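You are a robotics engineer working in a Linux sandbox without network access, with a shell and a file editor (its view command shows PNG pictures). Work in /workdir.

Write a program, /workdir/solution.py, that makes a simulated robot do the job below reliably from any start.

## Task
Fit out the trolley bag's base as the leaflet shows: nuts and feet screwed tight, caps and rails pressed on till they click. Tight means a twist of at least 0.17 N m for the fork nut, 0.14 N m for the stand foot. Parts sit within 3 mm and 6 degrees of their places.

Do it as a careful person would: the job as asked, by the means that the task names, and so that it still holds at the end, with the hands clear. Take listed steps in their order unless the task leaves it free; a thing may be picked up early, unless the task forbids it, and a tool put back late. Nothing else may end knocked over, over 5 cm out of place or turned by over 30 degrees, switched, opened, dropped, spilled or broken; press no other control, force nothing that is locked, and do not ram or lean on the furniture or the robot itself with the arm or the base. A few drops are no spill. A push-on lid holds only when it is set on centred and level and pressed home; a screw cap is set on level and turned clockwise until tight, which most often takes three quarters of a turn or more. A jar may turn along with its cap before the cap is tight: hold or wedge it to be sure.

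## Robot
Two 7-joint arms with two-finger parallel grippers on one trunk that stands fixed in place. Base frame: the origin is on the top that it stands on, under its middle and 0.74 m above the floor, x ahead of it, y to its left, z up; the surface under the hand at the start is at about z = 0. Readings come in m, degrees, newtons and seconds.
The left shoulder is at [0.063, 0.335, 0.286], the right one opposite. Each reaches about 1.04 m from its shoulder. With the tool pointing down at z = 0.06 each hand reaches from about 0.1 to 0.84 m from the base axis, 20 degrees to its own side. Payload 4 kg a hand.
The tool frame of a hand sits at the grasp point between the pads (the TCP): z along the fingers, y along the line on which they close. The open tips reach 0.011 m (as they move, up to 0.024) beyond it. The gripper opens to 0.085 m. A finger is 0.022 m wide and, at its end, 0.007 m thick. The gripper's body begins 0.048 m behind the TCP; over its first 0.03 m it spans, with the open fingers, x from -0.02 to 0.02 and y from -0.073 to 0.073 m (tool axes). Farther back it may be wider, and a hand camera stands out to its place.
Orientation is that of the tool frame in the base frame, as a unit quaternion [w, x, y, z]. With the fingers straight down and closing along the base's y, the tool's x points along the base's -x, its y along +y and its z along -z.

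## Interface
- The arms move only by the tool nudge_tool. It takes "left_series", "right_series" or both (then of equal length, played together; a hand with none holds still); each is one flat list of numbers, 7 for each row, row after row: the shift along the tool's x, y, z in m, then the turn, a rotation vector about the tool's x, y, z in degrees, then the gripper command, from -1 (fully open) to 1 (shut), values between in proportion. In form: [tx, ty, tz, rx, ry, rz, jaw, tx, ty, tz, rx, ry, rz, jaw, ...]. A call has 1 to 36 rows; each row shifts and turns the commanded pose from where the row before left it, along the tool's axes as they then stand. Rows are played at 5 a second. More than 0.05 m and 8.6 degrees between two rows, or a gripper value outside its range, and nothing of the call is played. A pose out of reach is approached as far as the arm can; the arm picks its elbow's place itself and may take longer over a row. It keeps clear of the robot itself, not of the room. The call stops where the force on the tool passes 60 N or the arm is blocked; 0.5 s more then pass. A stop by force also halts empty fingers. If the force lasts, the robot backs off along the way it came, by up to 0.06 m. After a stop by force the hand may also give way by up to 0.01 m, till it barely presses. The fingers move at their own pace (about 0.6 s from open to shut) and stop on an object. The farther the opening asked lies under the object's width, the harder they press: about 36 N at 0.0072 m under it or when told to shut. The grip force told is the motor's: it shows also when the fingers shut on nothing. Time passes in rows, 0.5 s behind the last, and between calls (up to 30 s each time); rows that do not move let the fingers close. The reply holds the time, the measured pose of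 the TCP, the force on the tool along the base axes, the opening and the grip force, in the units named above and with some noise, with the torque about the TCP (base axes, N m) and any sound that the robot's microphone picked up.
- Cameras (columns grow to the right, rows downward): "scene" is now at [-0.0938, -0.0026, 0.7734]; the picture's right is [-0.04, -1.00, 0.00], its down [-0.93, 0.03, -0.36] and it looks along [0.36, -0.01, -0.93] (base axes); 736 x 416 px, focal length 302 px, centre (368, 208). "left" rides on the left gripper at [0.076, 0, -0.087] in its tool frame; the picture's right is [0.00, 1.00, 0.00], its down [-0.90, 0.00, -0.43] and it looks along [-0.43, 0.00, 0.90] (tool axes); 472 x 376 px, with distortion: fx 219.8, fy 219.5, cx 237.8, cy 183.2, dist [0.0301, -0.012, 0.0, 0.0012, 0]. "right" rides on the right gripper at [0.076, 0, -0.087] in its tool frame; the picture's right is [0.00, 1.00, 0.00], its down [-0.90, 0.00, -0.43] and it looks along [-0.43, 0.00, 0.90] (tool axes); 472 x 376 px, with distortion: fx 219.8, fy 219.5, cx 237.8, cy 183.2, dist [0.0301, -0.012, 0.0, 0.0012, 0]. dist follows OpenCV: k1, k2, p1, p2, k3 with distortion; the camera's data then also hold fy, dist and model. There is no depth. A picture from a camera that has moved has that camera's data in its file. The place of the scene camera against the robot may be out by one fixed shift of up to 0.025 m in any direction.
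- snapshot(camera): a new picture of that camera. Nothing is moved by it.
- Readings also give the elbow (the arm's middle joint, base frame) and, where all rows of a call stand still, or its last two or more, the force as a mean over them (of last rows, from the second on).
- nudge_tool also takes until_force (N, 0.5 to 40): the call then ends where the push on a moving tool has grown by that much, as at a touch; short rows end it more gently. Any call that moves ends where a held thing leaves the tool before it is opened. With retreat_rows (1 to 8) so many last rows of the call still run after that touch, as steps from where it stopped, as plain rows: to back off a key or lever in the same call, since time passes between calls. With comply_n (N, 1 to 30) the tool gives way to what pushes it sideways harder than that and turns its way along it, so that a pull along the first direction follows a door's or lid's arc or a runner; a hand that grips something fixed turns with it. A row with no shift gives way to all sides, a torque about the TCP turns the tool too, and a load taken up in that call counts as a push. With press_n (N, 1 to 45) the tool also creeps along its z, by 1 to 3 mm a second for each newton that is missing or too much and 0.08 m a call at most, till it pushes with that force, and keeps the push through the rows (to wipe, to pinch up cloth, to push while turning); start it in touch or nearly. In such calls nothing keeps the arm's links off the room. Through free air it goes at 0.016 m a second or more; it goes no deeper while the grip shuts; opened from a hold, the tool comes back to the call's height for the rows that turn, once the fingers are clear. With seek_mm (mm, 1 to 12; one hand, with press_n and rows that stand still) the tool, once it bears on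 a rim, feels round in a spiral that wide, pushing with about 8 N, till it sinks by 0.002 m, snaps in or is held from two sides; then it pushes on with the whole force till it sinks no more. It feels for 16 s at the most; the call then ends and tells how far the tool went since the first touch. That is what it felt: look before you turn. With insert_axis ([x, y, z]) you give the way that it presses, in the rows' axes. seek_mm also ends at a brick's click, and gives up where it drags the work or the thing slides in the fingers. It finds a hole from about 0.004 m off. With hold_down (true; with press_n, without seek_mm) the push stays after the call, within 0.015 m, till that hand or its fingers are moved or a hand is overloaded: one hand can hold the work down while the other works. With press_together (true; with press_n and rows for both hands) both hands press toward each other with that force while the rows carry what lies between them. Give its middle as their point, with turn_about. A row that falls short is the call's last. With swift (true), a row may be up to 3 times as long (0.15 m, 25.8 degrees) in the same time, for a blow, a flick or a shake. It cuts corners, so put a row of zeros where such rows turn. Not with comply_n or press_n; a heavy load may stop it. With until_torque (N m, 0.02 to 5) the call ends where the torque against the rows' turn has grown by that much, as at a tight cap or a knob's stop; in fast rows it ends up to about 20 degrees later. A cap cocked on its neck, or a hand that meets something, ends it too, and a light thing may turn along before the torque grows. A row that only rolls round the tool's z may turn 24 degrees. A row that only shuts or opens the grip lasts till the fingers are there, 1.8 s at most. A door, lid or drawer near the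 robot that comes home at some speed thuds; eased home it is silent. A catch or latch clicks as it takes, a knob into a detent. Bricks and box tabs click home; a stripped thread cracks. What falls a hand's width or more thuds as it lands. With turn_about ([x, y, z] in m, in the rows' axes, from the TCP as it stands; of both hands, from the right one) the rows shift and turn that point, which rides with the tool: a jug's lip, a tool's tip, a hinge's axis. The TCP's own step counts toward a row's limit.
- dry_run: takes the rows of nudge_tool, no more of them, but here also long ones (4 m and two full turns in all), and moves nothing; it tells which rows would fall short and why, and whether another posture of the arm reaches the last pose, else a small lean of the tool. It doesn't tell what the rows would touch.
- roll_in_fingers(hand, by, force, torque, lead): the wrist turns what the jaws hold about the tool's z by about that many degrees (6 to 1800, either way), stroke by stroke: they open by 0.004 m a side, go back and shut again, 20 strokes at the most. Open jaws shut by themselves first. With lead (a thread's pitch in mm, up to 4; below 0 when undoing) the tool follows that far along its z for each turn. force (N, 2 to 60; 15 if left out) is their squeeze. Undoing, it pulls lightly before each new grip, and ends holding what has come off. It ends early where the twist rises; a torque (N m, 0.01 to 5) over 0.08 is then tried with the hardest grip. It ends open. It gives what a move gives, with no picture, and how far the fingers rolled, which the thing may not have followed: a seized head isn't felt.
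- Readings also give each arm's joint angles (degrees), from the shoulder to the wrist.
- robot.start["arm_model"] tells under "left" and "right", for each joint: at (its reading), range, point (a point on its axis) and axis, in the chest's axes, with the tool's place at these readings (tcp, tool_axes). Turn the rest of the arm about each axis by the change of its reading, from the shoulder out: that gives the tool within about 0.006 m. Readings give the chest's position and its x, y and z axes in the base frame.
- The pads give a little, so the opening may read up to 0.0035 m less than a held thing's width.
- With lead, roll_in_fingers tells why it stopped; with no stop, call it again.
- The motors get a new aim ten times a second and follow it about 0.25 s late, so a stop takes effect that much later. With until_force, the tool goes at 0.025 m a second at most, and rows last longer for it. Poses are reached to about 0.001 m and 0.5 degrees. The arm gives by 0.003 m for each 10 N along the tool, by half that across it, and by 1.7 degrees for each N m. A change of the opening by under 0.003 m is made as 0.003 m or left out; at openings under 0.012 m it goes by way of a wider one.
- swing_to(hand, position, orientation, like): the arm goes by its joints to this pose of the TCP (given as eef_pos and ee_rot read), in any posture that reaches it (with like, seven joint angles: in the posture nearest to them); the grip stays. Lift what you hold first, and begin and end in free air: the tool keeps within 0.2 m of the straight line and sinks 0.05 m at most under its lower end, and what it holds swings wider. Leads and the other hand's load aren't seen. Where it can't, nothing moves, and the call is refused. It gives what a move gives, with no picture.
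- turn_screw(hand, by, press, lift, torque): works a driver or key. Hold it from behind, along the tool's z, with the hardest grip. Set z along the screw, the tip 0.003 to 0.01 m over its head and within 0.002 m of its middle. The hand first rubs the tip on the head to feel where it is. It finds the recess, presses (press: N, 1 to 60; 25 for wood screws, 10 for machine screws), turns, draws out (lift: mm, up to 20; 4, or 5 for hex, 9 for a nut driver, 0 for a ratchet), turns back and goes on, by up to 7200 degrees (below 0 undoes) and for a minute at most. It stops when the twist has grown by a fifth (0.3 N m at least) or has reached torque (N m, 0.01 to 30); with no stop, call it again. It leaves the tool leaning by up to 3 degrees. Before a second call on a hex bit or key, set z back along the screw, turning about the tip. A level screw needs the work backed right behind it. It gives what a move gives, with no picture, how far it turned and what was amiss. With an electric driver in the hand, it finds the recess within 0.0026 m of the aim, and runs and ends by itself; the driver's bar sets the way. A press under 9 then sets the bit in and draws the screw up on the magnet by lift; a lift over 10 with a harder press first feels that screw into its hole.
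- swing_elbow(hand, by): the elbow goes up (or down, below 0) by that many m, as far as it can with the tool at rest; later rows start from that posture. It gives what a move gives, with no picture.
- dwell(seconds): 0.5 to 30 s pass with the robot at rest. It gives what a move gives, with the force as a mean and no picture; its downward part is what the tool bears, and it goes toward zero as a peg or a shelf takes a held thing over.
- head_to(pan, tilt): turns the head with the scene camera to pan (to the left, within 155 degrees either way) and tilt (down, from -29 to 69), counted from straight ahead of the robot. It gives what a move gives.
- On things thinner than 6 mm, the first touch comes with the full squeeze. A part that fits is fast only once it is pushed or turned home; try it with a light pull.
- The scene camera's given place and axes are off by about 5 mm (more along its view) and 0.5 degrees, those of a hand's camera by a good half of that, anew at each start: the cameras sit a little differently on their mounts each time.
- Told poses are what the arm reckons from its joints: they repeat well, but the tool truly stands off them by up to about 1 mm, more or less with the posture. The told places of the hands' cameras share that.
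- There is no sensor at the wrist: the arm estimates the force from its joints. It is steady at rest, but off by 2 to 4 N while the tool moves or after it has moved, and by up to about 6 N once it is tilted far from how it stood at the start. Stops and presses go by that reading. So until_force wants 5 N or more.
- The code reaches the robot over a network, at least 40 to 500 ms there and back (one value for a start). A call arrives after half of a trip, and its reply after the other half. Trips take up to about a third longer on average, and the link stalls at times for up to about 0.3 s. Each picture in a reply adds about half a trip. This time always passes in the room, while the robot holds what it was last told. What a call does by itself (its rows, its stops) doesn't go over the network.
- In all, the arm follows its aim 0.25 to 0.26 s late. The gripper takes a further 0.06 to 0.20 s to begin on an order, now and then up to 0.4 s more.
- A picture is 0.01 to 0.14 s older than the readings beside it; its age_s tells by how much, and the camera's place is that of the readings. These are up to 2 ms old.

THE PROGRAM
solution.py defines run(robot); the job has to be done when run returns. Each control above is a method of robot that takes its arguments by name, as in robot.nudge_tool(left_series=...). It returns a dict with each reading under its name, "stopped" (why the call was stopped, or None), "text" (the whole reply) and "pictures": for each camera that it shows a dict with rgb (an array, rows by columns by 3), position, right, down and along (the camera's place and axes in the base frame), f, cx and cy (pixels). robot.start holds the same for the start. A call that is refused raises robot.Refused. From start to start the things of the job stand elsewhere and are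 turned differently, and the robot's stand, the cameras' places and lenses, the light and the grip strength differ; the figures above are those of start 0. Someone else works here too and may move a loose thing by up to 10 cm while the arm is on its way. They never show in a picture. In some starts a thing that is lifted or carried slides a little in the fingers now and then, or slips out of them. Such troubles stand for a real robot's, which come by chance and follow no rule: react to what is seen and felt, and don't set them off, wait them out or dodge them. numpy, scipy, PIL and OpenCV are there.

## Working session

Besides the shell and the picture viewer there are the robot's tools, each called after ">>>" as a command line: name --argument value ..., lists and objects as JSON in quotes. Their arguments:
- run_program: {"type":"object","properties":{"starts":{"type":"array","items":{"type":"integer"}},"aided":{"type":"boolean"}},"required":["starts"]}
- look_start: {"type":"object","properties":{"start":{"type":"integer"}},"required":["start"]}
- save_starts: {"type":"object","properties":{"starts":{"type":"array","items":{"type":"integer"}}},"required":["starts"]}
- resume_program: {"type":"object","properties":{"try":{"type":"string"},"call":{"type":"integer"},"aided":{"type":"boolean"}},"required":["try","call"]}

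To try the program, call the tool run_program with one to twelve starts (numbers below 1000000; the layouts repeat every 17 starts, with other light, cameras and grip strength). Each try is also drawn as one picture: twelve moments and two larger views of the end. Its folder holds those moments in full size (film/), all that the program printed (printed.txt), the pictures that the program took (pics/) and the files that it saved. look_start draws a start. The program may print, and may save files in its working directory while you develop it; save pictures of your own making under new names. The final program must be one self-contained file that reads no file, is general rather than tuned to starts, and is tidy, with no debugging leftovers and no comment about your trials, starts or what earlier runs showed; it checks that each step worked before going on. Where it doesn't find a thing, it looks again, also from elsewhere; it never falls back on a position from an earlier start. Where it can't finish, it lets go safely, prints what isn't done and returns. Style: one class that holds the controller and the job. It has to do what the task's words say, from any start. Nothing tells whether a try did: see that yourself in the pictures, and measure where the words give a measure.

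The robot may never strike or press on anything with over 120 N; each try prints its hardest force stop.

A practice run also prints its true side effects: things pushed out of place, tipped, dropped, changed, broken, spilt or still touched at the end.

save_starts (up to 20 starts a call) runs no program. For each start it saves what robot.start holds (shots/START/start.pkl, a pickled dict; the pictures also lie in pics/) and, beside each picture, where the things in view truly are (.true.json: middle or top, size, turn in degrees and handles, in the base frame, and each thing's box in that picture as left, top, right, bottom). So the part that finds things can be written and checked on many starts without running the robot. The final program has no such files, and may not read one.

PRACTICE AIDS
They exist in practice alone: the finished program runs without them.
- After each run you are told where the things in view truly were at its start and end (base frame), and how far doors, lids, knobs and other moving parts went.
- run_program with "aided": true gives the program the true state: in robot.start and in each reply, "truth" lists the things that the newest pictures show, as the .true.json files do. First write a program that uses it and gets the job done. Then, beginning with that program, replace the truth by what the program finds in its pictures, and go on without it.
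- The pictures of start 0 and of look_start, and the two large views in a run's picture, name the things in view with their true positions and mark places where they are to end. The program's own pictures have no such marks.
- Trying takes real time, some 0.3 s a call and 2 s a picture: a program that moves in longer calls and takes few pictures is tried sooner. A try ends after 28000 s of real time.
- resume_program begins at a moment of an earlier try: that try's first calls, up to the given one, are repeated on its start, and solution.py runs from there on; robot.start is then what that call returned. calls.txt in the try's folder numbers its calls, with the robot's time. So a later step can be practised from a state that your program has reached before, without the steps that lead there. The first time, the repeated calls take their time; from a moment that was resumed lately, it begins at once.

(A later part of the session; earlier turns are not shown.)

```bash
cd /workdir && cat src/h_see.py
```

```text
    # ------------------------------------------------------------ taking pictures

    def shoot(self, camera):
        picture = self.call("snapshot", camera=camera)["pictures"][camera]
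        view = make_view({**picture, "position": picture["position"] + self.offsets.get(camera, 0 * Z)}, self.mounts[camera])
        view.tool = self.tool(camera) if camera in HANDS else None
        view.hands = [(hand_model(round(self.width(hand) / MM)).shape, self.tool(hand)) for hand in HANDS]
        if self.held:
            view.hands.append((self.held.kind.shape, self.tool(self.held.hand) @ self.held.in_hand))
        view.links = MAST + [link for hand in HANDS for link in self.links(hand, self.joints(hand))[:5 - (hand == camera)]]
        return view

    def look(self, camera):
        view = self.shoot(camera)
        read_colours(view, self.pan)
        return view

    def in_sight(self, hand, joints, target):
        """Whether the robot itself leaves the hand's camera a free line to the target."""
        line = np.linspace((forward(self.arms[hand], joints)[0] @ CAMERA)[:3, 3], target, 20)
        return all(along_segment(a, b, line).min() > radius - 0.005
                   for a, b, radius in MAST + self.resting[other_hand(hand)] + self.links(hand, joints)[:3])

    def look_at(self, hands, target, distance, options):
        """Looks at the target from the easiest of the options, (cost, yaw, pitch); returns the view, or None."""
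        best, sight_line = None, CAMERA[:3, :3] @ unit((0, -0.33, 1))
        for (cost, yaw, pitch), hand in itertools.product(sorted(options), hands):
            cost += 3 * (other_hand(hand) not in self.parked)
            tool = pose_of(target) @ pointing_down(yaw, pitch) @ pose_of(-distance * sight_line - CAMERA[:3, 3])
            if (best and cost > best[0]) or not self.hand_has_room(tool, OPEN, self.obstacles(), 0.03):
                continue
            reach = self.posture(hand, tool, OPEN, self.joints(hand))
            if (reach and (not best or cost + reach[0] < best[0]) and self.in_sight(hand, reach[1], target)
                    and self.posture(hand, self.raised(hand, tool), OPEN, reach[1], 60)):
                best = cost + reach[0], hand, tool, reach[1]
        if not best:
            return None
        _, hand, tool, joints = best
        if self.jaws[hand] < OPEN:
            self.lift(hand)
            self.grip(hand, OPEN)
        try:
            self.travel(hand, tool, joints)
        except Stuck:
            return None
        return self.look(hand)

    def overlook(self, hand, pose, like):
        """Looks at where the hand is to go, from higher up and from the side."""
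        vantages = [self.raised(hand, pose @ shift(y=sideways)) for sideways in (0.05, -0.05)]
        vantages.sort(key=lambda vantage: apart(vantage, self.tool(hand))[0])
        free = [vantage for vantage in vantages if self.posture(hand, vantage, OPEN, like, 70)]
        self.travel(hand, free[0] if free else self.raised(hand, pose), like)
        return self.look(hand)

    def descend(self, hand, pose):
        above = self.raised(hand, pose)
        if apart(above, pose)[0] > 0.02:
            self.slide(hand, above)
        self.slide(hand, pose, 0.018)

    # ------------------------------------------------------------ finding the pan

    def find_pan(self):
        """Finds the pan roughly with the scene camera, turning the head if need be."""
        pan, tilt = self.state["head pan, tilt"]
        for turned in (0, 20, -20):
            if turned:
                self.call("head_to", pan=pan + turned, tilt=tilt)
            pose = spot_pan(self.shoot("scene"))
            if pose is not None:
                self.pan = pose
                return
        raise Stuck("the pan is not in sight")

    def calibrate(self, hand):
        """Finds the pan and how the hand's camera sits, from views all round; returns the pan's pose and the views."""
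        side, facing = SIDES[hand], heading(self.pan[:3, 3] - self.arms[hand].shoulder)
        close = [self.look_at([hand], self.pan[:3, 3], 0.24, [
            (abs(more) / 15 + abs(steeper) / 10, facing + side * yaw + more, pitch + steeper)
            for more in range(-45, 46, 15) for steeper in (0, -10, 10)]) for yaw, pitch in ((-60, 0), (-150, 15), (-240, -10))]
        wide = [self.look_at([hand], carry(self.pan, (x, side * y, -0.027)), 0.33, [
            (abs(pitch - 10) / 15, yaw, pitch) for yaw in range(0, 360, 30) for pitch in (-20, -5, 10, 25)])
            for x, y in ((0.1, 0.32), (-0.15, 0.2))]
        close, views = [view for view in close if view], [view for view in close + wide if view]
        if len(close) < 2:
            raise Stuck(f"the {hand} hand gets no view of the pan")
        belief, camera = (self.pan, stiffness((30, 30, 0.2, 0.05, 0.05, 5))), stiffness((2.5, 2.5, 5, 0.3, 0.3, 0.3))
        for view in views:
            view.matter = redness(view)
        fit = refine(PAN, self.pan, close, (30, 20, 12, 6), belief, camera=camera)
        for view in views:
            view.pose = view.told @ fit.mount
        fit = refine(PAN, fit.pose, views, (8, 4, 3, 2), belief, camera=camera)
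        for view in views:
            view.matter = 1 - view.matter
        fit = refine(FITTED_PAN, fit.pose, views, (3, 2, 2), belief, camera=camera)
        if fit.share < 0.4:
            raise Stuck(f"the {hand} hand's camera doesn't make out the pan")
        self.mounts[hand] = fit.mount
        return fit.pose, views

    def survey(self):
        """Finds the pan and the parts that lie in plain view."""
        for hand in HANDS:
            self.park(hand)
        self.find_pan()
        scene, pans, views = self.look("scene"), [], []
        for hand in HANDS:
            pan, seen = self.calibrate(hand)
            self.pan, pans, views = levelled(pan), pans + [pan], views + seen
        self.pan = levelled(np.mean(pans, axis=0))
        fixed, camera = (self.pan, stiffness([0.01] * 6)), stiffness((15, 15, 15, 0.5, 0.5, 0.5))
        scene.matter = redness(scene)
        refine(PAN, self.pan, [scene], (16, 8, 4, 2), fixed, camera=camera)
        scene.matter = None
        self.mounts["scene"] = refine(make_shape(PAN.pieces + BOARD.pieces, spacing=5), self.pan, [scene], (4, 2, 2), fixed,
                                      camera=camera).mount
        for view in (*views, scene):
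            read_colours(view, self.pan)
        self.study([*views, scene])

    def sight_pan(self, slot, views):
        """The pan's pose as these views of a slot show it."""
        near = tuple(other for other in self.slots
                     if other.done and other is not slot and apart(other.pose, slot.pose)[0] < 0.1)
        others = [(part.kind.shape, part.pose) for part in self.parts] + [
            (other.kind.shape, self.pan @ other.pose) for other in self.slots if other.filled and other not in near]
        fit = refine(assembly(near), self.pan, views, (10, 5, 3, 2), (self.pan, stiffness((3, 3, 1, 0.2, 0.2, 1))), others)
        if fit.share < 0.35:
            self.find_pan()
            raise Stuck("the pan isn't where it was")
        self.pan = levelled(fit.pose)
        if slot.kind in (WHEEL, PIN, AXLE_CAP):
            belief = fit.pose, stiffness((0.5, 0.5, 0.3, 0.05, 0.05, 0.2))
            fit = refine(assembly(tuple(slot.hosts), False), fit.pose, views, (3, 2), belief, others)
        return fit.pose

    def standoff(self, slot, pan, views):
        """How far the views show the slot's part to stand out of its seat; None if it isn't there."""
        seat, way = pan @ slot.pose, pan[:3, :3] @ slot.way
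        others = [(other.kind.shape, pan @ other.pose) for other in self.slots if other.filled and other is not slot]
        hold = stiffness((*(0.6 + 3 * np.abs(slot.way)), 1, 1, 1), pan)
        fits = [refine(slot.kind.shape, start, views, (4, 2, 2), (start, hold), others)
                for start in (moved(seat, -way * out) for out in (0, 0.004, 0.008, 0.012))]
        best = max(fits, key=lambda fit: fit.agreed - 0.3 * fit.length)
        return (seat[:3, 3] - best.pose[:3, 3]) @ way if best.share > 0.3 else None

    def sight_held(self, views):
        """Finds anew how the part lies between the fingers."""
        held = self.held
        riding = [Bag(**{**vars(view), "pose": inverse(view.tool) @ view.pose, "blind": None}) for view in views[-1:]]
        fingers = [(hand_model(round(self.width(held.hand) / MM)).shape, np.eye(4))]
        fit = refine(held.kind.shape, held.in_hand, riding, (4, 2, 2), (held.in_hand, stiffness((1, 0.5, 0.5, 0.3, 1, 0.5))), fingers)
        self.log("held", fit.share, fit.length, twist_between(held.in_hand, fit.pose))  #D
        return fit.pose

    # ------------------------------------------------------------ finding the parts

    def lacking(self, kind):
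        return (kind.count - sum(part.kind is kind for part in self.parts)
                - sum(slot.kind is kind and slot.filled for slot in self.slots))

    def showing(self, views, points, but=None):
        """The finest views that show most of the points, weighed for what lies there, and what may hide it."""
        middle, things = points.mean(0), self.things(but)
        others = [(PAN, self.pan)] + [(shape, pose) for shape, pose in things
                                      if np.linalg.norm(carry(pose, shape.middle) - middle) < 0.15]
        views = sorted((view for view in views if visible(view, points, others).mean() > 0.55),
                       key=lambda view: pixel_size(view, middle))[:3]
        views = [view for view in views if pixel_size(view, middle) < 2.2 * pixel_size(views[0], middle)]
        for view in views:
            weigh(view, things)
        return views, others

    def recognise(self, views, place, reach, kinds=KINDS):
        """Adds the part that lies near the place, if there is one."""
        views, others = self.showing(views, place + 0.01 * np.array([0 * X, X, -X, Y, -Y]))
        kinds = [kind for kind in kinds if any(slot.kind is kind and not slot.filled for slot in self.slots)]
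        fits = identify(views, place, self.pan, others, kinds, reach) if views and kinds else []
        part = max(fits, key=lambda fit: fit.score * (1 if self.lacking(fit.kind) > 0 else 0.85), default=None)
        if part and plausible(part):
            part.grain, part.visited, part.failures = pixel_size(views[0], place), False, 0
            self.parts.append(part)

    def recheck(self, part, views, closely):
        """Sees whether the part still lies as known, and learns more of it from finer views."""
        middle = carry(part.pose, part.kind.shape.middle)
        shown, others = self.showing(views, carry(part.pose, part.kind.skin[::3]), part)
        if not shown:
            return
        grain = pixel_size(shown[0], middle)
        if not closely or grain > 0.7 * part.grain:
            fit = examine(part.kind, part.pose, shown, self.pan, others, part.rest, slack=0.005)
            if plausible(fit) and fit.share > min(0.55, part.share - 0.15) and grain < 1.2 * part.grain:
                vars(part).update(vars(fit))
                return
            if grain >= 1.2 * part.grain and fit.cover > 0:
                return
        self.parts.remove(part)
        self.recognise(views, middle, 0.016)

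    def study(self, views, closely=False):
        """Brings what is known of the loose parts up to date."""
        for part in list(self.parts):
            self.recheck(part, views, closely)
        for kind, pose in CRADLES:
            place = carry(self.pan @ pose, kind.shape.middle)
            if self.lacking(kind) > 0 and all(np.linalg.norm(carry(part.pose, part.kind.shape.middle) - place) > 0.02
                                              for part in self.parts):
                self.recognise(views, place, 0.004, [kind])
        tried = []
        for view in views:
            while True:
                weigh(view, self.things())
                places = [place for place in blobs(view, self.pan) if all(np.linalg.norm(place - old) > 0.015 for old in tried)]
                if not places:
                    break
                tried.append(places[0])
                self.recognise(views, places[0], 0.036)
        cells = self.cells()
        for view in views:
            seen = visible(view, cells, [(PAN, self.pan)] + self.things())
            missed = ramp(np.linalg.norm(cells - view.pose[:3, 3], axis=1) / view.focal[0], 0.8 * MM, 4.5 * MM).clip(0.05)
            self.unseen *= np.where(seen, missed, 1).reshape(self.unseen.shape)

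    def cells(self):
        cells = carry(self.pan, CELLS.reshape(-1, 3))
        return np.c_[cells[:, :2], ground_under(self.pan, cells) + 0.01]

    def suspect(self, place):
        """Notes that a part may now lie anywhere, most likely near the place."""
        distance = np.linalg.norm((self.cells() - place)[:, :2], axis=1).reshape(self.unseen.shape)
        self.unseen += 0.2 + 3 / (1 + (distance / 0.1) ** 2)

    def search(self, kind):
        """Looks about till all the parts of the kind are known, first at doubtful parts, then at unseen places."""
        for turn_number in range(14):
            if self.lacking(kind) <= 0:
                return
            if turn_number % 5 == 0:
                self.study([self.look("scene")])
                continue
            cells = self.cells()
            likely = np.clip(1 - np.linalg.norm(np.maximum(np.abs(CELLS - (-0.03, 0, 0)) - (0.24, 0.46, 0), 0), axis=2) / 0.2, 0.1, 1)
            chances = cv2.GaussianBlur(self.unseen * likely, (0, 0), 2).ravel()
            leads = [(chances.max(), cells[chances.argmax()], None)]
            leads += [(2 if self.lacking(part.kind) < 0 else 0.1 * (part.grain > MM), carry(part.pose, part.kind.shape.middle), part)
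                      for part in self.parts if not part.visited]
            _, place, part = max(leads, key=lambda lead: lead[0])
            if part:
                part.visited = True
            else:
                self.unseen *= np.where(np.linalg.norm(cells - place, axis=1) < 0.06, 0.4, 1).reshape(self.unseen.shape)
            view = self.look_at(HANDS, place, 0.2 if part else 0.26, [
                (abs(pitch) / 12, yaw, pitch) for yaw in range(0, 360, 30) for pitch in (-35, -15, 0, 20)])
            if view:
                self.study([view], closely=True)
```

```bash
cd /workdir && cat src/i_plan.py src/j_fit.py src/z_run.py
```

```text
    # ------------------------------------------------------------ planning grasps

    def jaw_room(self, tool, width, obstacles, own):
        """How wide the fingers may stand on their way to the pose, as (cost, opening), or None."""
        if not self.hand_has_room(tool, width, obstacles, 0.5 * MM):
            return None
        for cost, margin, gap in ((0, 16, 5), (0.7, 12, 3.5), (1.5, 8, 2.2), (3, 6, 1.2)):
            opening = min(OPEN, width + margin * MM)
            if all(self.hand_has_room(moved(tool, Z * lift * MM), opening, obstacles + own, (lift + 0.4) * MM, APPROACH)
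                   for lift in (gap, 0)):
                return cost, opening
        return None

    def access(self, hand, options, width, obstacles, own=(), start=None, further=lambda tool: [], load=None):
        """The easiest of the options, (cost, tool pose), at which the hand can come in and grip that width.

        The arm must also get to the `further` poses from there, and a load must have room around it.
        """
        ranked = [(cost + reach[0], cost, tool) for cost, tool in options for reach in self.ranked_postures(hand, tool, start)[:1]]
        best = None
        for least, cost, tool in sorted(ranked, key=lambda entry: entry[0]):
            if best and least >= best.cost:
                break
            if load is not None and not self.has_room(carry(moved(tool, Z * 0.012), load), obstacles, 0.011):
                continue
            jaws = self.jaw_room(tool, width, obstacles, list(own))
            reach = jaws and self.posture(hand, tool, jaws[1], start)
            if not reach:
                continue
            back = tool @ shift(z=-APPROACH)
            onward = [moved(tool, Z * 0.1), back, moved(back, Z * max(0, TRAVEL_HEIGHT + 0.03 - back[2, 3])), *further(tool)]
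            if all(self.posture(hand, pose, jaws[1], reach[1], 95) for pose in onward):
                cost += jaws[0] + reach[0] + 4 * (not self.in_sight(hand, reach[1], tool[:3, 3]))
                if not best or cost < best.cost:
                    best = Bag(cost=cost, hand=hand, tool=tool, opening=jaws[1], joints=reach[1])
        return best

    def picking(self, part, hand, grasp, near=None):
        """The easiest way to take the part with this grasp, or one near a given pose."""
        tools = part.pose @ part.kind.twins @ grasp.pose
        options = [(grasp.cost + lean / 12, tool) for lean, tool in zip(lean_of(tools), tools) if lean <= MAX_LEAN
                   and (near is None or (np.array(apart(tool, near)) < (0.025, 25)).all())]
        return options and self.access(hand, options, grasp.width, self.obstacles(part), [(part.kind.shape, part.pose)],
                                       self.joints(hand))

    def placing(self, slot, hand, grasp, start=None, lean_limit=1):
        """The easiest way to bring a part so grasped into the slot."""
        def further(tool):
            rolls = (-65, -30, 30, 65) if slot.kind in TIGHT else ()
            return [self.before(slot, tool)] + [tool @ turn(Z, roll) for roll in rolls]

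        tools = self.pan @ slot.pose @ slot.kind.twins @ grasp.pose
        inward = (slot.kind is AXLE_CAP) * (tools[:, :3, 0] @ self.way(slot) < 0)
        options = [(lean / 5 + 6 * hidden, tool) for lean, hidden, tool in zip(lean_of(tools), inward, tools)
                   if lean <= lean_limit + 30 * (slot.kind is WHEEL)]
        return options and self.access(hand, options, grasp.width, self.obstacles(slot), start=start, further=further)

    def way(self, slot):
        return self.pan[:3, :3] @ slot.way

    def before(self, slot, tool):
        return moved(tool, -slot.free * self.way(slot))

    def stands(self, kind, grasp, rest):
        """(cost, tool pose) for setting the part down on that rest at the origin, upright or tipped within reason."""
        along = grasp.pose[:3, 2]
        rest = max(kind.twins[:, :3, :3] @ rest, key=lambda down: down @ along)
        full = angle_between(rest, along)
        for lean in sorted({min(full, limit) for limit in (37, 45, 52, MAX_LEAN)}):
            tipped = full - lean
            if tipped > 45 or (tipped > 0 and tipped > righting_angle(kind, rest, along)):
                continue
            pose = aligning(turn(np.cross(rest, along), tipped)[:3, :3] @ rest if tipped else rest, -Z)
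            pose[:3, 3] = -carry(pose, kind.shape.middle)
            part_low = carry(pose, kind.shape.corners)[:, 2].min()
            hand_low = min(carry(pose @ grasp.pose, hand_model(round(grasp.width / MM) + wider).fingers)[:, 2].min() for wider in (0, 6))
            drop = max(0, part_low - hand_low + 0.7 * MM)
            if drop < 4 * MM:
                yield lean / 12 + tipped / 6 + drop / MM, moved(pose @ grasp.pose, Z * (drop - part_low))

    def staging(self, kind, hand, grasp, rest, but=None, start=None):
        """The easiest way to set a part so grasped down on that rest, where both hands can get at it."""
        options = []
        for (cost, stand), place in itertools.product(self.stands(kind, grasp, rest), carry(self.pan, SPARE_PLACES)):
            one_sided = sum(not 0.23 < np.linalg.norm((place - arm.shoulder)[:2]) < 0.68 for arm in self.arms.values())
            place = pose_of((*place[:2], ground_under(self.pan, [place])[0]), self.pan[:3, :3])
            options += [(cost + 6 * one_sided, place @ turn(Z, yaw) @ stand) for yaw in range(0, 360, 30)]
        return options and self.access(hand, options, grasp.width, self.obstacles(but), start=start,
                                       load=carry(inverse(grasp.pose), kind.skin))

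    def plan_direct(self, slot, part, hand):
        plans = []
        for grasp in part.kind.grasps:
            if (all(grasp.cost + 3 < plan.cost for plan in plans) and (place := self.placing(slot, hand, grasp))
                    and (pick := self.picking(part, hand, grasp))):
                plans.append(Bag(cost=pick.cost + place.cost, part=part, grasp=grasp, pick=pick, rest=None))
        return plans

    def plan_staged(self, part, hand, rest):
        ranked = []
        for grasp in part.kind.grasps:
            lean = lean_of(part.pose @ part.kind.twins @ grasp.pose).min()
            if lean <= MAX_LEAN:
                ranked += [(grasp.cost + lean / 12 + cost, grasp) for cost, _ in sorted(
                    self.stands(part.kind, grasp, rest), key=lambda stand: stand[0])[:1]]
        plans = []
        for _, grasp in sorted(ranked, key=lambda entry: entry[0]):
            if len(plans) < 2 and (pick := self.picking(part, hand, grasp)) and (
                    stage := self.staging(part.kind, hand, grasp, rest, part)):
                plans.append(Bag(cost=pick.cost + stage.cost, part=part, grasp=grasp, pick=pick, rest=rest))
        return plans

    def plan(self, slot):
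        """How to take a part for the slot: straight there if possible, else to set it down more handily first."""
        kind = slot.kind
        pairs = list(itertools.product([part for part in self.parts if part.kind is kind], HANDS))
        plans = [plan for part, hand in pairs for plan in self.plan_direct(slot, part, hand)]
        for rest in kind.rests:
            plans = plans or [plan for part, hand in pairs for plan in self.plan_staged(part, hand, rest)]
        return min(plans, default=None,
                   key=lambda plan: plan.cost + 2 * (other_hand(plan.pick.hand) not in self.parked) + 4 * plan.part.failures)

    # ------------------------------------------------------------ taking and setting down

    def take(self, plan):
        """Looks closely at the part and grips it; returns False if it doesn't lie as planned."""
        hand, kind, grasp = plan.pick.hand, plan.part.kind, plan.grasp
        near, wide = plan.pick.tool @ shift(z=-APPROACH), max(0.05, plan.pick.opening)
        self.lift(hand)
        self.grip(hand, wide if self.hand_has_room(near, wide, self.obstacles(), 0.005) else plan.pick.opening)
        views = [self.overlook(hand, near @ shift(z=-APPROACH), plan.pick.joints)]
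        self.study(views)
        if plan.part not in self.parts or not self.hand_has_room(near, self.jaws[hand], self.obstacles(), MM):
            return False
        self.descend(hand, near)
        self.study(views + [self.look(hand)], closely=True)
        picks = [(pick, part) for part in self.parts if part.kind is kind
                 and (pick := self.picking(part, hand, grasp, plan.pick.tool))]
        if not picks:
            return False
        pick, part = picks[0]
        part.failures += 1
        self.slide(hand, pick.tool @ shift(z=-APPROACH), opening=pick.opening)
        if self.reach_in(hand, pick.tool):
            missed = (inverse(self.tool(hand)) @ pick.tool)[:3, 3] * (1, 0, 1)
            self.grip(hand, 0)
            if -0.0045 < self.width(hand) - grasp.width < 0.003:
                self.parts.remove(part)
                self.held = Bag(kind=kind, hand=hand, width=grasp.width, in_hand=pose_of(missed) @ inverse(grasp.pose))
                self.lift(hand)
                return True
        part.grain = np.inf
        self.let_go(hand, pick.opening)
        return False

    def reach_in(self, hand, tool):
        """Feels its way to the pose; returns whether it got there."""
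        if any(self.feel(hand, tool) < 1.5 * MM for _ in range(2)):
            self.settle(hand, tool)
            return True
        return False

    def let_go(self, hand, opening):
        self.held = None
        self.grip(hand, opening)
        self.slide(hand, self.tool(hand) @ shift(z=-APPROACH), 0.015)

    def grasp_held(self):
        return Bag(pose=inverse(self.held.in_hand), width=self.held.width)

    def set_down(self, rests):
        """Sets the held part down in a free place, on the first of the rests that allows it."""
        held, hand = self.held, self.held.hand
        self.lift(hand)
        for rest in rests:
            stage = self.staging(held.kind, hand, self.grasp_held(), rest, start=self.joints(hand))
            if stage:
                self.travel(hand, self.raised(hand, stage.tool), stage.joints)
                held.in_hand = self.sight_held([self.look(hand)])
                self.slide(hand, moved(stage.tool, Z * 0.025), 0.018)
                any(self.feel(hand, stage.tool) < 2 * MM for _ in range(2))
                break
        else:
            stage = Bag(opening=min(OPEN, held.width + 0.012))
            self.feel(hand, moved(self.tool(hand), -Z * carry(self.tool(hand), self.outline(hand))[:, 2].min()))
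        pose = settled(held.kind, rest, self.tool(hand) @ held.in_hand, self.pan)
        self.let_go(hand, stage.opening)
        self.parts.append(Bag(kind=held.kind, pose=pose, rest=rest, share=1, grain=np.inf, visited=False, failures=0))
        self.suspect(pose[:3, 3])

    # ------------------------------------------------------------ fitting

    def aim(self, slot, views):
        """The tool's pose that puts the held part into the slot, as these views show both."""
        held = self.held
        in_hand, pan = self.sight_held(views), self.sight_pan(slot, views)
        tools = pan @ slot.pose @ held.kind.twins @ inverse(in_hand)
        return min(tools, key=lambda tool: apart(tool, self.tool(held.hand))[1])

    def gauge_height(self, slot, hand, tool):
        """Feels at which height the held axle cap lies level with the pin, by touching it down on the pan."""
        probe = moved(tool, -self.way(slot) * 0.06 - Z * 0.026)
        self.descend(hand, moved(probe, Z * 0.008))
        self.feel(hand, moved(probe, -Z * 0.005), 0.002)
        height = self.tool(hand)[2, 3] + 0.0254
        self.slide(hand, moved(probe, Z * 0.03))
        return height

    def mount(self, slot):
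        """Brings the held part into the slot and makes it fast."""
        hand, way = self.held.hand, self.way(slot)
        place = self.placing(slot, hand, self.grasp_held(), self.joints(hand), lean_limit=3)
        if not place:
            raise Stuck(f"the {slot.kind.name} can't be brought to its place as it is held")
        views = [self.overlook(hand, self.before(slot, place.tool), place.joints)]
        goal, height = self.aim(slot, views), None
        if slot.kind is AXLE_CAP:
            height = self.gauge_height(slot, hand, goal)
            self.slide(hand, moved(self.before(slot, goal), -way * 0.003))
        else:
            self.descend(hand, moved(self.before(slot, goal), -way * 0.003))
        for _ in range(4):
            views[1:] = [self.look(hand)]
            goal = self.aim(slot, views)
            self.log("aim", goal[:3, 3], height)  #D
            goal[2, 3] = height or goal[2, 3]
            goal = moved(goal, RETRIES[slot.misses % len(RETRIES)] @ [np.cross(goal[:3, 1], way), goal[:3, 1]])
            self.settle(hand, self.before(slot, goal))
            if self.drive_home(slot, hand, goal, views):
                return self.finish(slot, hand, place.opening)
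            slot.misses += 1
            self.slide(hand, self.before(slot, goal), 0.01)
            if not all(host.done for host in slot.hosts):
                break
        raise Stuck(f"the {slot.kind.name} doesn't go into its place")

    def drive_home(self, slot, hand, goal, views):
        """Pushes the held part in along its way; returns whether it has caught on."""
        clicks, beyond = self.clicks, 0.002 * -slot.way[2]
        short = self.feel(hand, moved(goal, self.way(slot) * beyond), 0.003) - beyond
        self.log("short", short)  #D
        if short > slot.caught:
            return False
        if slot.kind in (RAIL, HANDLE_CAP):
            for force in (14, 26):
                self.play(hand, [[0] * 7] * 5, press_n=force)
            return self.clicks > clicks
        if slot.kind is AXLE_CAP:
            pin = slot.hosts[0]
            pushed_out = self.standoff(pin, self.sight_pan(pin, views), [self.look(hand)])
            self.log("pushed", pushed_out)  #D
            pin.done = pushed_out is None or pushed_out < 0.006
            return pin.done
        return True

    def screw(self, slot, hand):
        """Turns the part till it is tight; returns whether it got so."""
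        self.held = None
        for _ in range(5):
            reply = self.call("roll_in_fingers", hand=hand, by=1080, force=15, torque=TIGHT[slot.kind], lead=1.0)
            if reply["stopped"]:
                return "twist" in reply["stopped"]
        return False

    def come_to(self, slot, accesses):
        """Takes the best of the accesses to a mounted part, as far as a close look; returns it with the pan's pose and the views."""
        accesses = [access for access in accesses if access]
        if not accesses:
            raise Stuck(f"no hand gets at the {slot.kind.name}")
        access = min(accesses, key=lambda access: access.cost + 3 * (other_hand(access.hand) not in self.parked))
        hand, on_pan = access.hand, inverse(self.pan) @ access.tool
        self.lift(hand)
        self.grip(hand, access.opening)
        views = [self.overlook(hand, access.tool @ shift(z=-2 * APPROACH), access.joints)]
        self.descend(hand, self.sight_pan(slot, views) @ on_pan @ shift(z=-APPROACH))
        views.append(self.look(hand))
        pan = self.sight_pan(slot, views)
        access.tool = pan @ on_pan
        return access, pan, views

    def squeeze(self, slot):
        """Snaps the axle cap on by pinching it against the pin's head; returns the hand and whether it clicked."""
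        axle = self.pan @ shift(0.062, slot.side * 0.106, 0.035)
        options = [(abs(pitch) / 8, axle @ pointing_down(yaw, pitch) @ shift(z=-0.01)) for yaw in (0, 180) for pitch in (0, 20, -20)]
        access, _, _ = self.come_to(slot, [self.access(hand, options, 0.078, self.obstacles(), start=self.joints(hand))
                                           for hand in HANDS])
        clicks = self.clicks
        self.settle(access.hand, access.tool @ shift(z=-APPROACH))
        if self.reach_in(access.hand, access.tool):
            for opening in (0.072, 0.061, 0.055):
                if self.clicks == clicks:
                    self.grip(access.hand, opening)
        self.let_go(access.hand, OPEN)
        return access.hand, self.clicks > clicks

    def finish(self, slot, hand, opening):
        """Makes the part fast where it needs more than a push, lets go and sees that it sits in its place."""
        slot.filled = True
        fast = self.screw(slot, hand) if slot.kind in TIGHT else True
        self.let_go(hand, opening)
        if slot.kind is AXLE_CAP:
            hand, fast = self.squeeze(slot)
        self.confirm(slot, hand, fast)

    def confirm(self, slot, hand, fast):
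        views = [self.look(hand)]
        gap = self.standoff(slot, self.sight_pan(slot, views), views)
        self.log("confirm", gap, fast)  #D
        slot.done = fast and gap is not None and gap < 2.5 * MM
        if gap is None:
            slot.filled = False
            self.suspect(self.tool(hand)[:3, 3])
            self.study(views)

    def refit(self, slot):
        """Takes hold of a part that is in its slot but not home, and drives it home."""
        if slot.kind is AXLE_CAP:
            return self.confirm(slot, *self.squeeze(slot))
        grasps = [grasp for grasp in slot.kind.grasps if grasp.cost == 0]
        access, pan, views = self.come_to(slot, [self.placing(slot, hand, grasp, self.joints(hand))
                                                 for hand in HANDS for grasp in grasps])
        hand, gap = access.hand, self.standoff(slot, pan, views)
        if gap is None:
            return self.confirm(slot, hand, False)
        tool = moved(access.tool, -self.way(slot) * gap)
        self.settle(hand, tool @ shift(z=-APPROACH))
        if self.reach_in(hand, tool):
            self.grip(hand, 0)
            if self.drive_home(slot, hand, access.tool, views) or gap < MM:
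                return self.finish(slot, hand, access.opening)
        self.let_go(hand, access.opening)

    # ------------------------------------------------------------ the job

    def attempt(self, slot):
        if slot.filled:
            return self.refit(slot)
        self.search(slot.kind)
        plan = self.plan(slot)
        if not plan:
            parts = [part for part in self.parts if part.kind is slot.kind]
            for part in parts:
                self.parts.remove(part)
                self.suspect(part.pose[:3, 3])
            raise Stuck(f"no {slot.kind.name} can be taken" if parts else f"no {slot.kind.name} is to be found")
        if self.take(plan):
            self.mount(slot) if plan.rest is None else self.set_down([plan.rest])

    def make_safe(self):
        """Sets down what is held and draws the hands back from the work."""
        with contextlib.suppress(Stuck):
            if self.held:
                self.set_down(self.held.kind.rests)
        for hand in HANDS:
            with contextlib.suppress(Stuck):
                if not self.held and self.tool(hand)[2, 3] < TRAVEL_HEIGHT:
                    self.let_go(hand, min(OPEN, self.width(hand) + 0.008))

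    def next_slot(self):
        return next((slot for slot in self.slots if not slot.done and slot.tries < 12 and all(host.done for host in slot.hosts)), None)

    def run(self):
        troubles = {}
        try:
            self.survey()
            while slot := self.next_slot():
                slot.tries += 1
                try:
                    self.attempt(slot)
                except Stuck as trouble:
                    self.log("trouble", trouble)  #D
                    troubles[slot] = trouble
                    self.make_safe()
        except Stuck as trouble:
            print("Stopped:", trouble)
        for hand in HANDS:
            with contextlib.suppress(Stuck):
                self.park(hand)
        for slot in self.slots:
            if not slot.done:
                side = "" if slot.kind.count == 1 else " on the left" if slot.side > 0 else " on the right"
                print(f"Not done: the {slot.kind.name}{side}; {troubles.get(slot, 'it is not fast in its place')}.")
        if all(slot.done for slot in self.slots):
            print("All parts are fitted.")


def run(robot):
    Fitter(robot).run()
```

```bash
cd /workdir && cat dev/mock.py dev/t1.py dev/v1.py dev/vis.py dev/p1.py dev/s1.py; head -c 600 dev/armconst.py
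```

```text
"""A kinematic stand-in for the robot, for finding plain bugs offline."""
import pickle,json,numpy as np
class Mock:
    class Refused(Exception): pass
    def __init__(s,S,start):
        s.S=S; s.start=pickle.load(open(f'/workdir/shots/{start}/start.pkl','rb')); s.st={k:v for k,v in s.start.items() if k not in('pictures',)}
        s.arm={h:S.make_arm(s.start['arm_model'][h],s.start['chest position']) for h in S.HANDS}
        s.truth=list({(t['name'],tuple(t['centre'])):t for c in('scene','left','right') for t in json.load(open(f'/workdir/shots/{start}/pics/000_{c}.true.json'))['things']}.values())
        s.calls=0
    def pose(s,h): return s.S.pose_of(s.st[h+'_eef_pos'],s.S.Rotation.from_quat(np.roll(s.st[h+'_ee_rot'],-1)).as_matrix())
    def put(s,h,T,near):
        Q=s.S.postures(s.arm[h],T,np.arange(-100,101,2.5))[0]; L=s.arm[h].limits
        Q=Q[((Q>L[:,0])&(Q<L[:,1])).all(1)] if len(Q) else Q
        if not len(Q): print('MOCK: unreachable',h,T[:3,3]); return False
        q=Q[((Q-near)**2).sum(1).argmin()]
        s.st[h+'_eef_pos']=T[:3,3].tolist(); s.st[h+'_ee_rot']=np.roll(s.S.Rotation.from_matrix(T[:3,:3]).as_quat(),1).tolist(); s.st[h+'_joint angles']=q.tolist(); return True
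    def reply(s,dt,**k):
        s.calls+=1; s.st['time_s']+=dt+0.3; return {**s.st,'stopped':None,'text':'','pictures':{},**k}
    def swing_to(s,hand,position,orientation,like):
        d=np.abs(np.array(like)-s.st[hand+'_joint angles']).max()
        s.put(hand,s.S.pose_of(position,s.S.Rotation.from_quat(np.roll(orientation,-1)).as_matrix()),np.array(like)); return s.reply(1+d/25)
    def nudge_tool(s,left_series=None,right_series=None,**k):
        h='left' if left_series else 'right'; rows=np.array(left_series or right_series).reshape(-1,7); assert len(rows)<=36
        for r in rows:
            assert np.linalg.norm(r[:3])<=0.05 and np.linalg.norm(r[3:6])<=(8.6 if np.abs(r[[3,4]]).max()>1e-9 else 24) and abs(r[6])<=1,r
            q=np.array(s.st[h+'_joint angles'])
            if s.put(h,s.pose(h)@s.S.pose_of(r[:3],s.S.rotation(np.radians(r[3:6]))),q) and np.abs(q-s.st[h+'_joint angles']).max()>60: print('MOCK: jump',h,q.round(),np.round(s.st[h+'_joint angles']))
            s.st[h+'_gripper_width']=(1-r[6])/2*0.085
        return s.reply(0.2*len(rows)+0.5)
    def snapshot(s,camera): return s.reply(0.1,pictures={camera:dict(s.start['pictures'][camera])},truth=s.truth)
import sys; sys.path[:0]=['/workdir','/workdir/dev']
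import solution as S, mock, traceback
for st in map(int,sys.argv[1:]):
    print('=====',st); S.Data.truth={}
    try: S.run(mock.Mock(S,st))
    except Exception: traceback.print_exc()
exec(open('/workdir/dev/vis.py').read())
import time
cv2.setNumThreads(1)
STARTS=[2,3,4,5,6,8,10,11,12,13,15,16]
NAME={k.name:k for k in KINDS}; NAME['trolley wheel']=WHEEL
cal=pickle.load(open('/workdir/v/cal.pkl','rb'))
class Off(Fitter):
    def log(s,*a): pass
    def call(s,control,**a):
        p=s.next; s.state.update(p['readings']); return {'pictures':{a['camera']:p}}
def offline(st):
    f=Off(Bag(start=pickle.load(open(f'/workdir/shots/{st}/start.pkl','rb')))); f.st=st
    f.pan=levelled((cal[st,'left'][0]+cal[st,'right'][0])/2)
    for h in HANDS: f.mounts[h]=cal[st,h][1]
    return f
def has(s,n): return os.path.exists(f'/workdir/runs/014_start{s}/snap_{n}.pkl')
def hand_of(p): return min(HANDS,key=lambda h:np.linalg.norm(np.array(p['readings'][h+'_eef_pos'])-p['position']))
def getview(f,n):
    p=f.next=pickle.load(open(f'/workdir/runs/014_start{f.st}/snap_{n}.pkl','rb'))
    v=f.look('scene' if n=='scene' else hand_of(p)); v.rgb=p['rgb']
    if n=='scene':
        v.matter=redness(v); fx=(f.pan,stiffness([.01]*6)); c=stiffness([15,15,15,.5,.5,.5])
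        refine(PAN,f.pan,[v],(16,8,4,2),fx,camera=c); v.matter=None
        refine(make_shape(PAN.pieces+BOARD.pieces,spacing=5),f.pan,[v],(4,2,2),fx,camera=c); read_colours(v,f.pan)
    return v
def mview(v):
    a=(255*(v.rgb/255)**.7); a[v.blind>0]=a[v.blind>0]*.5+(0,0,90); m=(v.matter*(v.blind==0))[...,None]*.6
    return (a*(1-m)+m*(255,0,255)).astype(np.uint8)
def parts_of(s):
    out=[]
    for l in open(f'/workdir/runs/014_start{s}/printed.txt'):
        if l.startswith('part '):
            a,r=l[5:].split('['); k,name=a.strip().split(' ',1); c,r=r.split(']'); out.append((int(k),name,np.array(eval(c)),int(r.split()[0]),r.split()[1]))
    return out
def truth_of(s): return [t for t in pickle.load(open(f'/workdir/runs/014_start{s}/truth.pkl','rb')) if t['name'] in NAME]
def crop(v,c,r=0.045,size=170,f=None):
    q=project(v,c)[0]; h=r*v.focal[0]/np.linalg.norm(v.pose[:3,3]-c)
    M=np.array([[size/2/h,0,size/2-q[0]*size/2/h],[0,size/2/h,size/2-q[1]*size/2/h]])
    return cv2.warpAffine((255*(v.image/255)**.7).astype(np.uint8) if f is None else f,M,(size,size),flags=cv2.INTER_CUBIC),M
def mid(p): return carry(p.pose,p.kind.shape.middle)
def desc(p): return f"{p.kind.name}{(mid(p)*1000).round().astype(int)}z{p.pose[2,2]:.2f} s{p.score:.0f} c{p.cover/p.area:.2f} e{p.share:.2f} g{p.grain*1000:.1f}"
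def compare(f,T,tol=0.008):
    left=list(f.parts); out=[]
    for t in T:
        m=[p for p in left if p.kind is NAME[t['name']] and np.linalg.norm(mid(p)-t['centre'])<tol]
        if m: left.remove(m[0])
        else: out.append(f"MISS {t['name']} {t['centre']} T{t['tilt']}")
    return out+['EXTRA '+desc(p) for p in left]
import sys,pickle,glob,json,os
src=''.join(open(f).read() for f in sorted(glob.glob('/workdir/src/[a-y]_*.py')))
exec(compile(src,'core','exec'))
from PIL import Image
from scipy.optimize import least_squares
np.set_printoptions(precision=3,suppress=True,linewidth=170)
def mkview(p,delta=None):
    R=np.array([p['right'],p['down'],p['along']],float).T
    u,_,vt=np.linalg.svd(R)
    told=pose_of(p['position'],u@vt)
    v=Bag(told=told,pose=told if delta is None else told@twisted(np.eye(4),delta),focal=np.array([p['f'],p.get('fy',p['f'])]),centre=np.array([p['cx'],p['cy']]),dist=np.array(p.get('dist',[0]*5),float),rgb=p['rgb'],image=p['rgb'].astype(np.float32),matter=None,blind=None)
    return v
def snap(r,n,delta=None,fingers=True):
    v=mkview(pickle.load(open(f'/workdir/runs/{r}/snap_{n}.pkl','rb')),delta)
    if fingers:
        v.blind=np.zeros(v.rgb.shape[:2],np.uint8); v.blind[210:,:175]=255; v.blind[210:,310:]=255; v.blind[310:]=255
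    return v
def overlay(v,items,scale=4,pad=12,size=None,gamma=0.7,others=()):
    E=[seen_edges(s,p,v,others) for s,p in items]
    allp=np.vstack([project(v,carry(p,s.corners)) for s,p in items])
    lo=np.maximum(allp.min(0)-pad,0).astype(int); hi=np.minimum(allp.max(0)+pad,v.rgb.shape[1::-1]).astype(int)
    if size: scale=size/max(hi-lo)
    crop=(255*(v.rgb[lo[1]:hi[1],lo[0]:hi[0]]/255.)**gamma).astype(np.uint8)
    im=cv2.resize(crop,None,fx=scale,fy=scale,interpolation=cv2.INTER_CUBIC)
    for e in E:
        for q,o in zip(e.pixels,e.outline):
            a=(q-lo+0.5)*scale-0.5
            cv2.circle(im,tuple(np.round(a).astype(int)),1,(0,255,0) if o else (0,255,255),-1)
    return im
def tile(ims,cols,out='/workdir/v/a.png'):
    w=max(i.shape[1] for i in ims);h=max(i.shape[0] for i in ims)
    M=np.zeros((h*((len(ims)+cols-1)//cols),w*cols,3),np.uint8)
    for k,i in enumerate(ims): M[(k//cols)*h:(k//cols)*h+i.shape[0],(k%cols)*w:(k%cols)*w+i.shape[1]]=i
    Image.fromarray(M).save(out)
def bundle(build,x0,views,scales,reaches=(6,4,3,2,2),prior=None,verbose=True):
    """build(x)->(shape,pose(s),delta). Generic least squares with rebuilt shapes: matches by nearest model edge."""
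    from scipy.spatial import cKDTree
    x=np.array(x0,float); scales=np.array(scales,float)
    def setv(delta):
        if delta is not None:
            for v in views: v.pose=v.told@twisted(np.eye(4),delta)
    for reach in reaches:
        sh,po,de=build(x); setv(de); obs=[]
        pos=po if isinstance(po,list) else [po]*len(views)
        for v,p in zip(views,pos):
            e=seen_edges(sh,p,v); off,w=seek_edges(v,e,reach); obs.append((e,off,w*e.weights))
        J=[]
        for k in range(len(x)):
            xx=x.copy(); xx[k]+=scales[k]*0.02
            s2,p2,d2=build(xx); setv(d2); col=[]
            p2s=p2 if isinstance(p2,list) else [p2]*len(views)
            tree=cKDTree(s2.points) if s2 is not sh else None
            for v,p,(e,off,w) in zip(views,p2s,obs):
                P=e.points
                if tree is not None:
                    i=tree.query(P)[1]; Q=s2.points[i]; t=s2.tangents[i]
                    d=Q-P; d-=t*(d*t).sum(1)[:,None]; d[np.linalg.norm(d,axis=1)>scales[k]*0.02*0.004]=0; P=P+d
                col.append(((project(v,carry(p,P))-e.pixels)*e.normals).sum(1)/0.02)
            J.append(np.concatenate(col))
        J=np.array(J).T; r=np.concatenate([o[1] for o in obs]); w=np.concatenate([o[2] for o in obs])
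        dx=np.zeros(len(x))
        for it in range(8):
            res=r-J@dx; ww=w/(1+(res/(0.2*reach))**2)**2
            A=J.T@(J*ww[:,None])/0.3**2+np.eye(len(x))*0.3; dx=np.linalg.solve(A,J.T@(ww*r)/0.3**2-0.3*(x-x0)/scales)
        x+=dx*scales
        res=r-J@dx
    if verbose: print('rms',np.sqrt((ww*res**2).sum()/ww.sum()).round(3),'inl',((np.abs(res)<0.7)*w).sum()/w.sum(),'n',len(r))
    setv(build(x)[2])
    return x,np.sqrt(np.diag(np.linalg.inv(A)))*scales
D0L=np.r_[np.array([-2.348,2.17,6.916])*MM,np.radians([-0.275,0.384,-0.317])]
import functools
def measure(make,dims,pose0,views,dof='xyr',reaches=(6,4,3,2,2,1.5),freecam=False,show=None,size=520,cols=3):
    names=list(dims); mk=functools.lru_cache(4)(lambda d:make(**dict(zip(names,d))))
    def build(x):
        return mk(tuple(x[12:])),twisted(pose0,np.r_[x[:3]*MM,np.radians(x[3:6])]),(np.r_[x[6:9]*MM,np.radians(x[9:12])] if freecam else None)
    sc=[3,3,3 if 'z' in dof else .7]+([2,2] if 't' in dof else [.02,.02])+[2]+[4,4,4,.4,.4,.4]+[1.5]*len(names)
    x,sd=bundle(build,np.r_[np.zeros(12),list(dims.values())],views,sc,reaches=reaches)
    print(x[:12]); print({n:round(float(a),2) for n,a in zip(names,x[12:])})
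    sh,po,_=build(x)
    tile([overlay(v,[(sh,po)],size=size) for v in (show or views)],cols)
    return x,sh,po
@functools.lru_cache(1)
def panshapes():
    body=make_shape([rounded_box(95,140,16,[(0,-28),(0,-3),(0.9,-0.9),(3,0)])],spacing=4); body.sharp[:]=False
    keep=body.points[:,2]>-0.006
    for k in 'points tangents face1 face2 sharp lengths'.split(): setattr(body,k,getattr(body,k)[keep])
    P=[lathe([(3,0),(3,h-0.8),(2.2,h)],x,y*s,16) for s in (1,-1) for x,y,h in [(-66,108,11),(-66,48,14),(-2,42,7.3),(68,42,7.3),(6,108,21)]]
    return body,make_shape(P)
def calib(views,c=(0.29,-0.08)):
    body,studs=panshapes()
    for v in views:
        a=v.image; v.matter=cv2.GaussianBlur(((a[...,0]>1.6*a[...,1])&(a[...,2]>0.9*a[...,1])).astype(np.float32),(0,0),0.7)
    b=lambda sh:lambda x:(sh,shift(c[0]+x[6]*MM,c[1]+x[7]*MM,0.037+x[9]*MM)@turn(Z,x[8]),np.r_[x[:3]*MM,np.radians(x[3:6])])
    x,sd=bundle(b(body),np.zeros(10),views,[3,3,3,.5,.5,.5,1,1,.3,2],reaches=(20,12,6,3,2)); print(x)
    for v in views: v.matter=1-v.matter
    x,sd=bundle(b(studs),x,views,[3,3,3,.5,.5,.5,1,1,.3,2],reaches=(3,2,2)); print(x,sd)
    return np.r_[x[:3]*MM,np.radians(x[3:6])]
exec(open('/workdir/dev/v1.py').read())
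def put(f,h,T,q):
    f.state[h+'_joint angles']=list(q); o=other_hand(h); f.parked={o}; f.state[o+'_joint angles']=list(f.ranked_postures(o,f.park_pose(o))[0][1])
for s in map(int,sys.argv[1:]):
    f=offline(s); T=truth_of(s); t0=time.time()
    f.parts=[Bag(kind=NAME[n],pose=p,rest=r,failures=0) for n,p,r in pickle.load(open(f'/workdir/v/survey{s}.pkl','rb'))]
    f.parts=[p for p in f.parts if p.kind is HANDLE_CAP or any(NAME[t['name']] is p.kind and np.linalg.norm(mid(p)-t['centre'])<.01 for t in T)]
    if s==12: f.parts.append(Bag(kind=NUT,pose=shift(.017,.41,.008),rest=-Z,failures=0))
    put(f,'left',None,f.ranked_postures('left',f.park_pose('left'))[0][1]); out=[]
    for slot in f.slots:
        for k in range(3):
            t=time.time(); pl=f.plan(slot)
            if not pl: out.append(f'!!{slot.kind.name}{slot.side}:NONE {[mid(p).round(3) for p in f.parts if p.kind is slot.kind]}'); break
            h=pl.pick.hand; put(f,h,pl.pick.tool,pl.pick.joints); f.parts.remove(pl.part)
            d=f"{slot.kind.name.split()[-1]}{'LR'[slot.side<0]}:{h[0]} c{pl.cost:.0f} l{lean_of(pl.pick.tool):.0f} m{(pl.pick.opening-pl.grasp.width)*1000:.0f}"
            if pl.rest is None:
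                p=f.placing(slot,h,pl.grasp,f.joints(h)); put(f,h,p.tool,p.joints); out.append(d+f'/{(p.opening-pl.grasp.width)*1000:.0f} {time.time()-t:.1f}s'); break
            st=f.staging(slot.kind,h,pl.grasp,pl.rest,start=f.joints(h)); put(f,h,st.tool,st.joints); P=st.tool@inverse(pl.grasp.pose)
            rest=max(slot.kind.twins[:,:3,:3]@pl.rest,key=lambda r:-(P[:3,:3]@r)[2])
            out.append(d+f" STAGE{(carry(inverse(f.pan)@P,slot.kind.shape.middle)*1000).round()} l{lean_of(st.tool):.0f} tip{angle_between(P[:3,:3]@rest,-Z):.0f} {time.time()-t:.1f}s")
            f.parts.append(Bag(kind=slot.kind,pose=settled(slot.kind,rest,P,f.pan),rest=rest,failures=0))
        slot.filled=slot.done=True
        if slot.kind is AXLE_CAP:
            axle = f.pan @ shift(0.062, slot.side * 0.106, 0.035)
            options = [(abs(pitch) / 8, axle @ pointing_down(yaw, pitch) @ shift(z=-0.01)) for yaw in (0, 180) for pitch in (0, 20, -20)]
            out.append('sq'+''.join(h[0] for h in HANDS if f.access(h,options,0.078,f.obstacles())))
    print(s,f'{time.time()-t0:.0f}s',' | '.join(out))
exec(open('/workdir/dev/v1.py').read())
for s in map(int,sys.argv[1:]):
    f=offline(s); t=time.time()
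    V=[getview(f,f'{h}_{n}') for h in HANDS for n in('cal0','cal1','cal2','sur0','sur1') if has(s,f'{h}_{n}')]+[getview(f,'scene')]
    t1=time.time(); f.study(V); T=truth_of(s)
    print(s,len(f.parts),len(T),f'{t1-t:.1f} {time.time()-t1:.1f}s','min',*[f'{min(g(p) for p in f.parts):.2f}' for g in (lambda p:p.score,lambda p:p.cover/p.area,lambda p:p.share)])
    for l in compare(f,T): print('    ',l)
    pickle.dump([(p.kind.name,p.pose,p.rest) for p in f.parts],open(f'/workdir/v/survey{s}.pkl','wb'))
ARM0={'arm_model': {'left': {'at': [28.46, 41.58, -15.16, 50.87, 10.01, 88.57, 139.86], 'range': [[-175.0, 175.0], [-126.0, 126.0], [-175.0, 175.0], [2.0, 145.0], [-175.0, 175.0], [-117.0, 117.0], [-175.0, 175.0]], 'point': [[0.06, 0.33, -0.1283], [0.0626, 0.3347, 0.0], [0.1884, 0.2738, 0.1574], [0.3071, 0.2024, 0.3159], [0.4623, 0.0632, 0.3118], [0.5431, -0.0052, 0.3091], [0.543, -0.0054, 0.1417]], 'axis': [[0.0, 0.0, -1.0], [0.4766, 0.8791, 0.0], [0.5835, -0.3163, 0.748], [0.632, 0.7553, -0.1736], [0.7639, -0.6449, -0.0249], [0.6451, 0.7641, 0.0001], [0.0001, 0.0001, -1.0]], 'slides': [False
```

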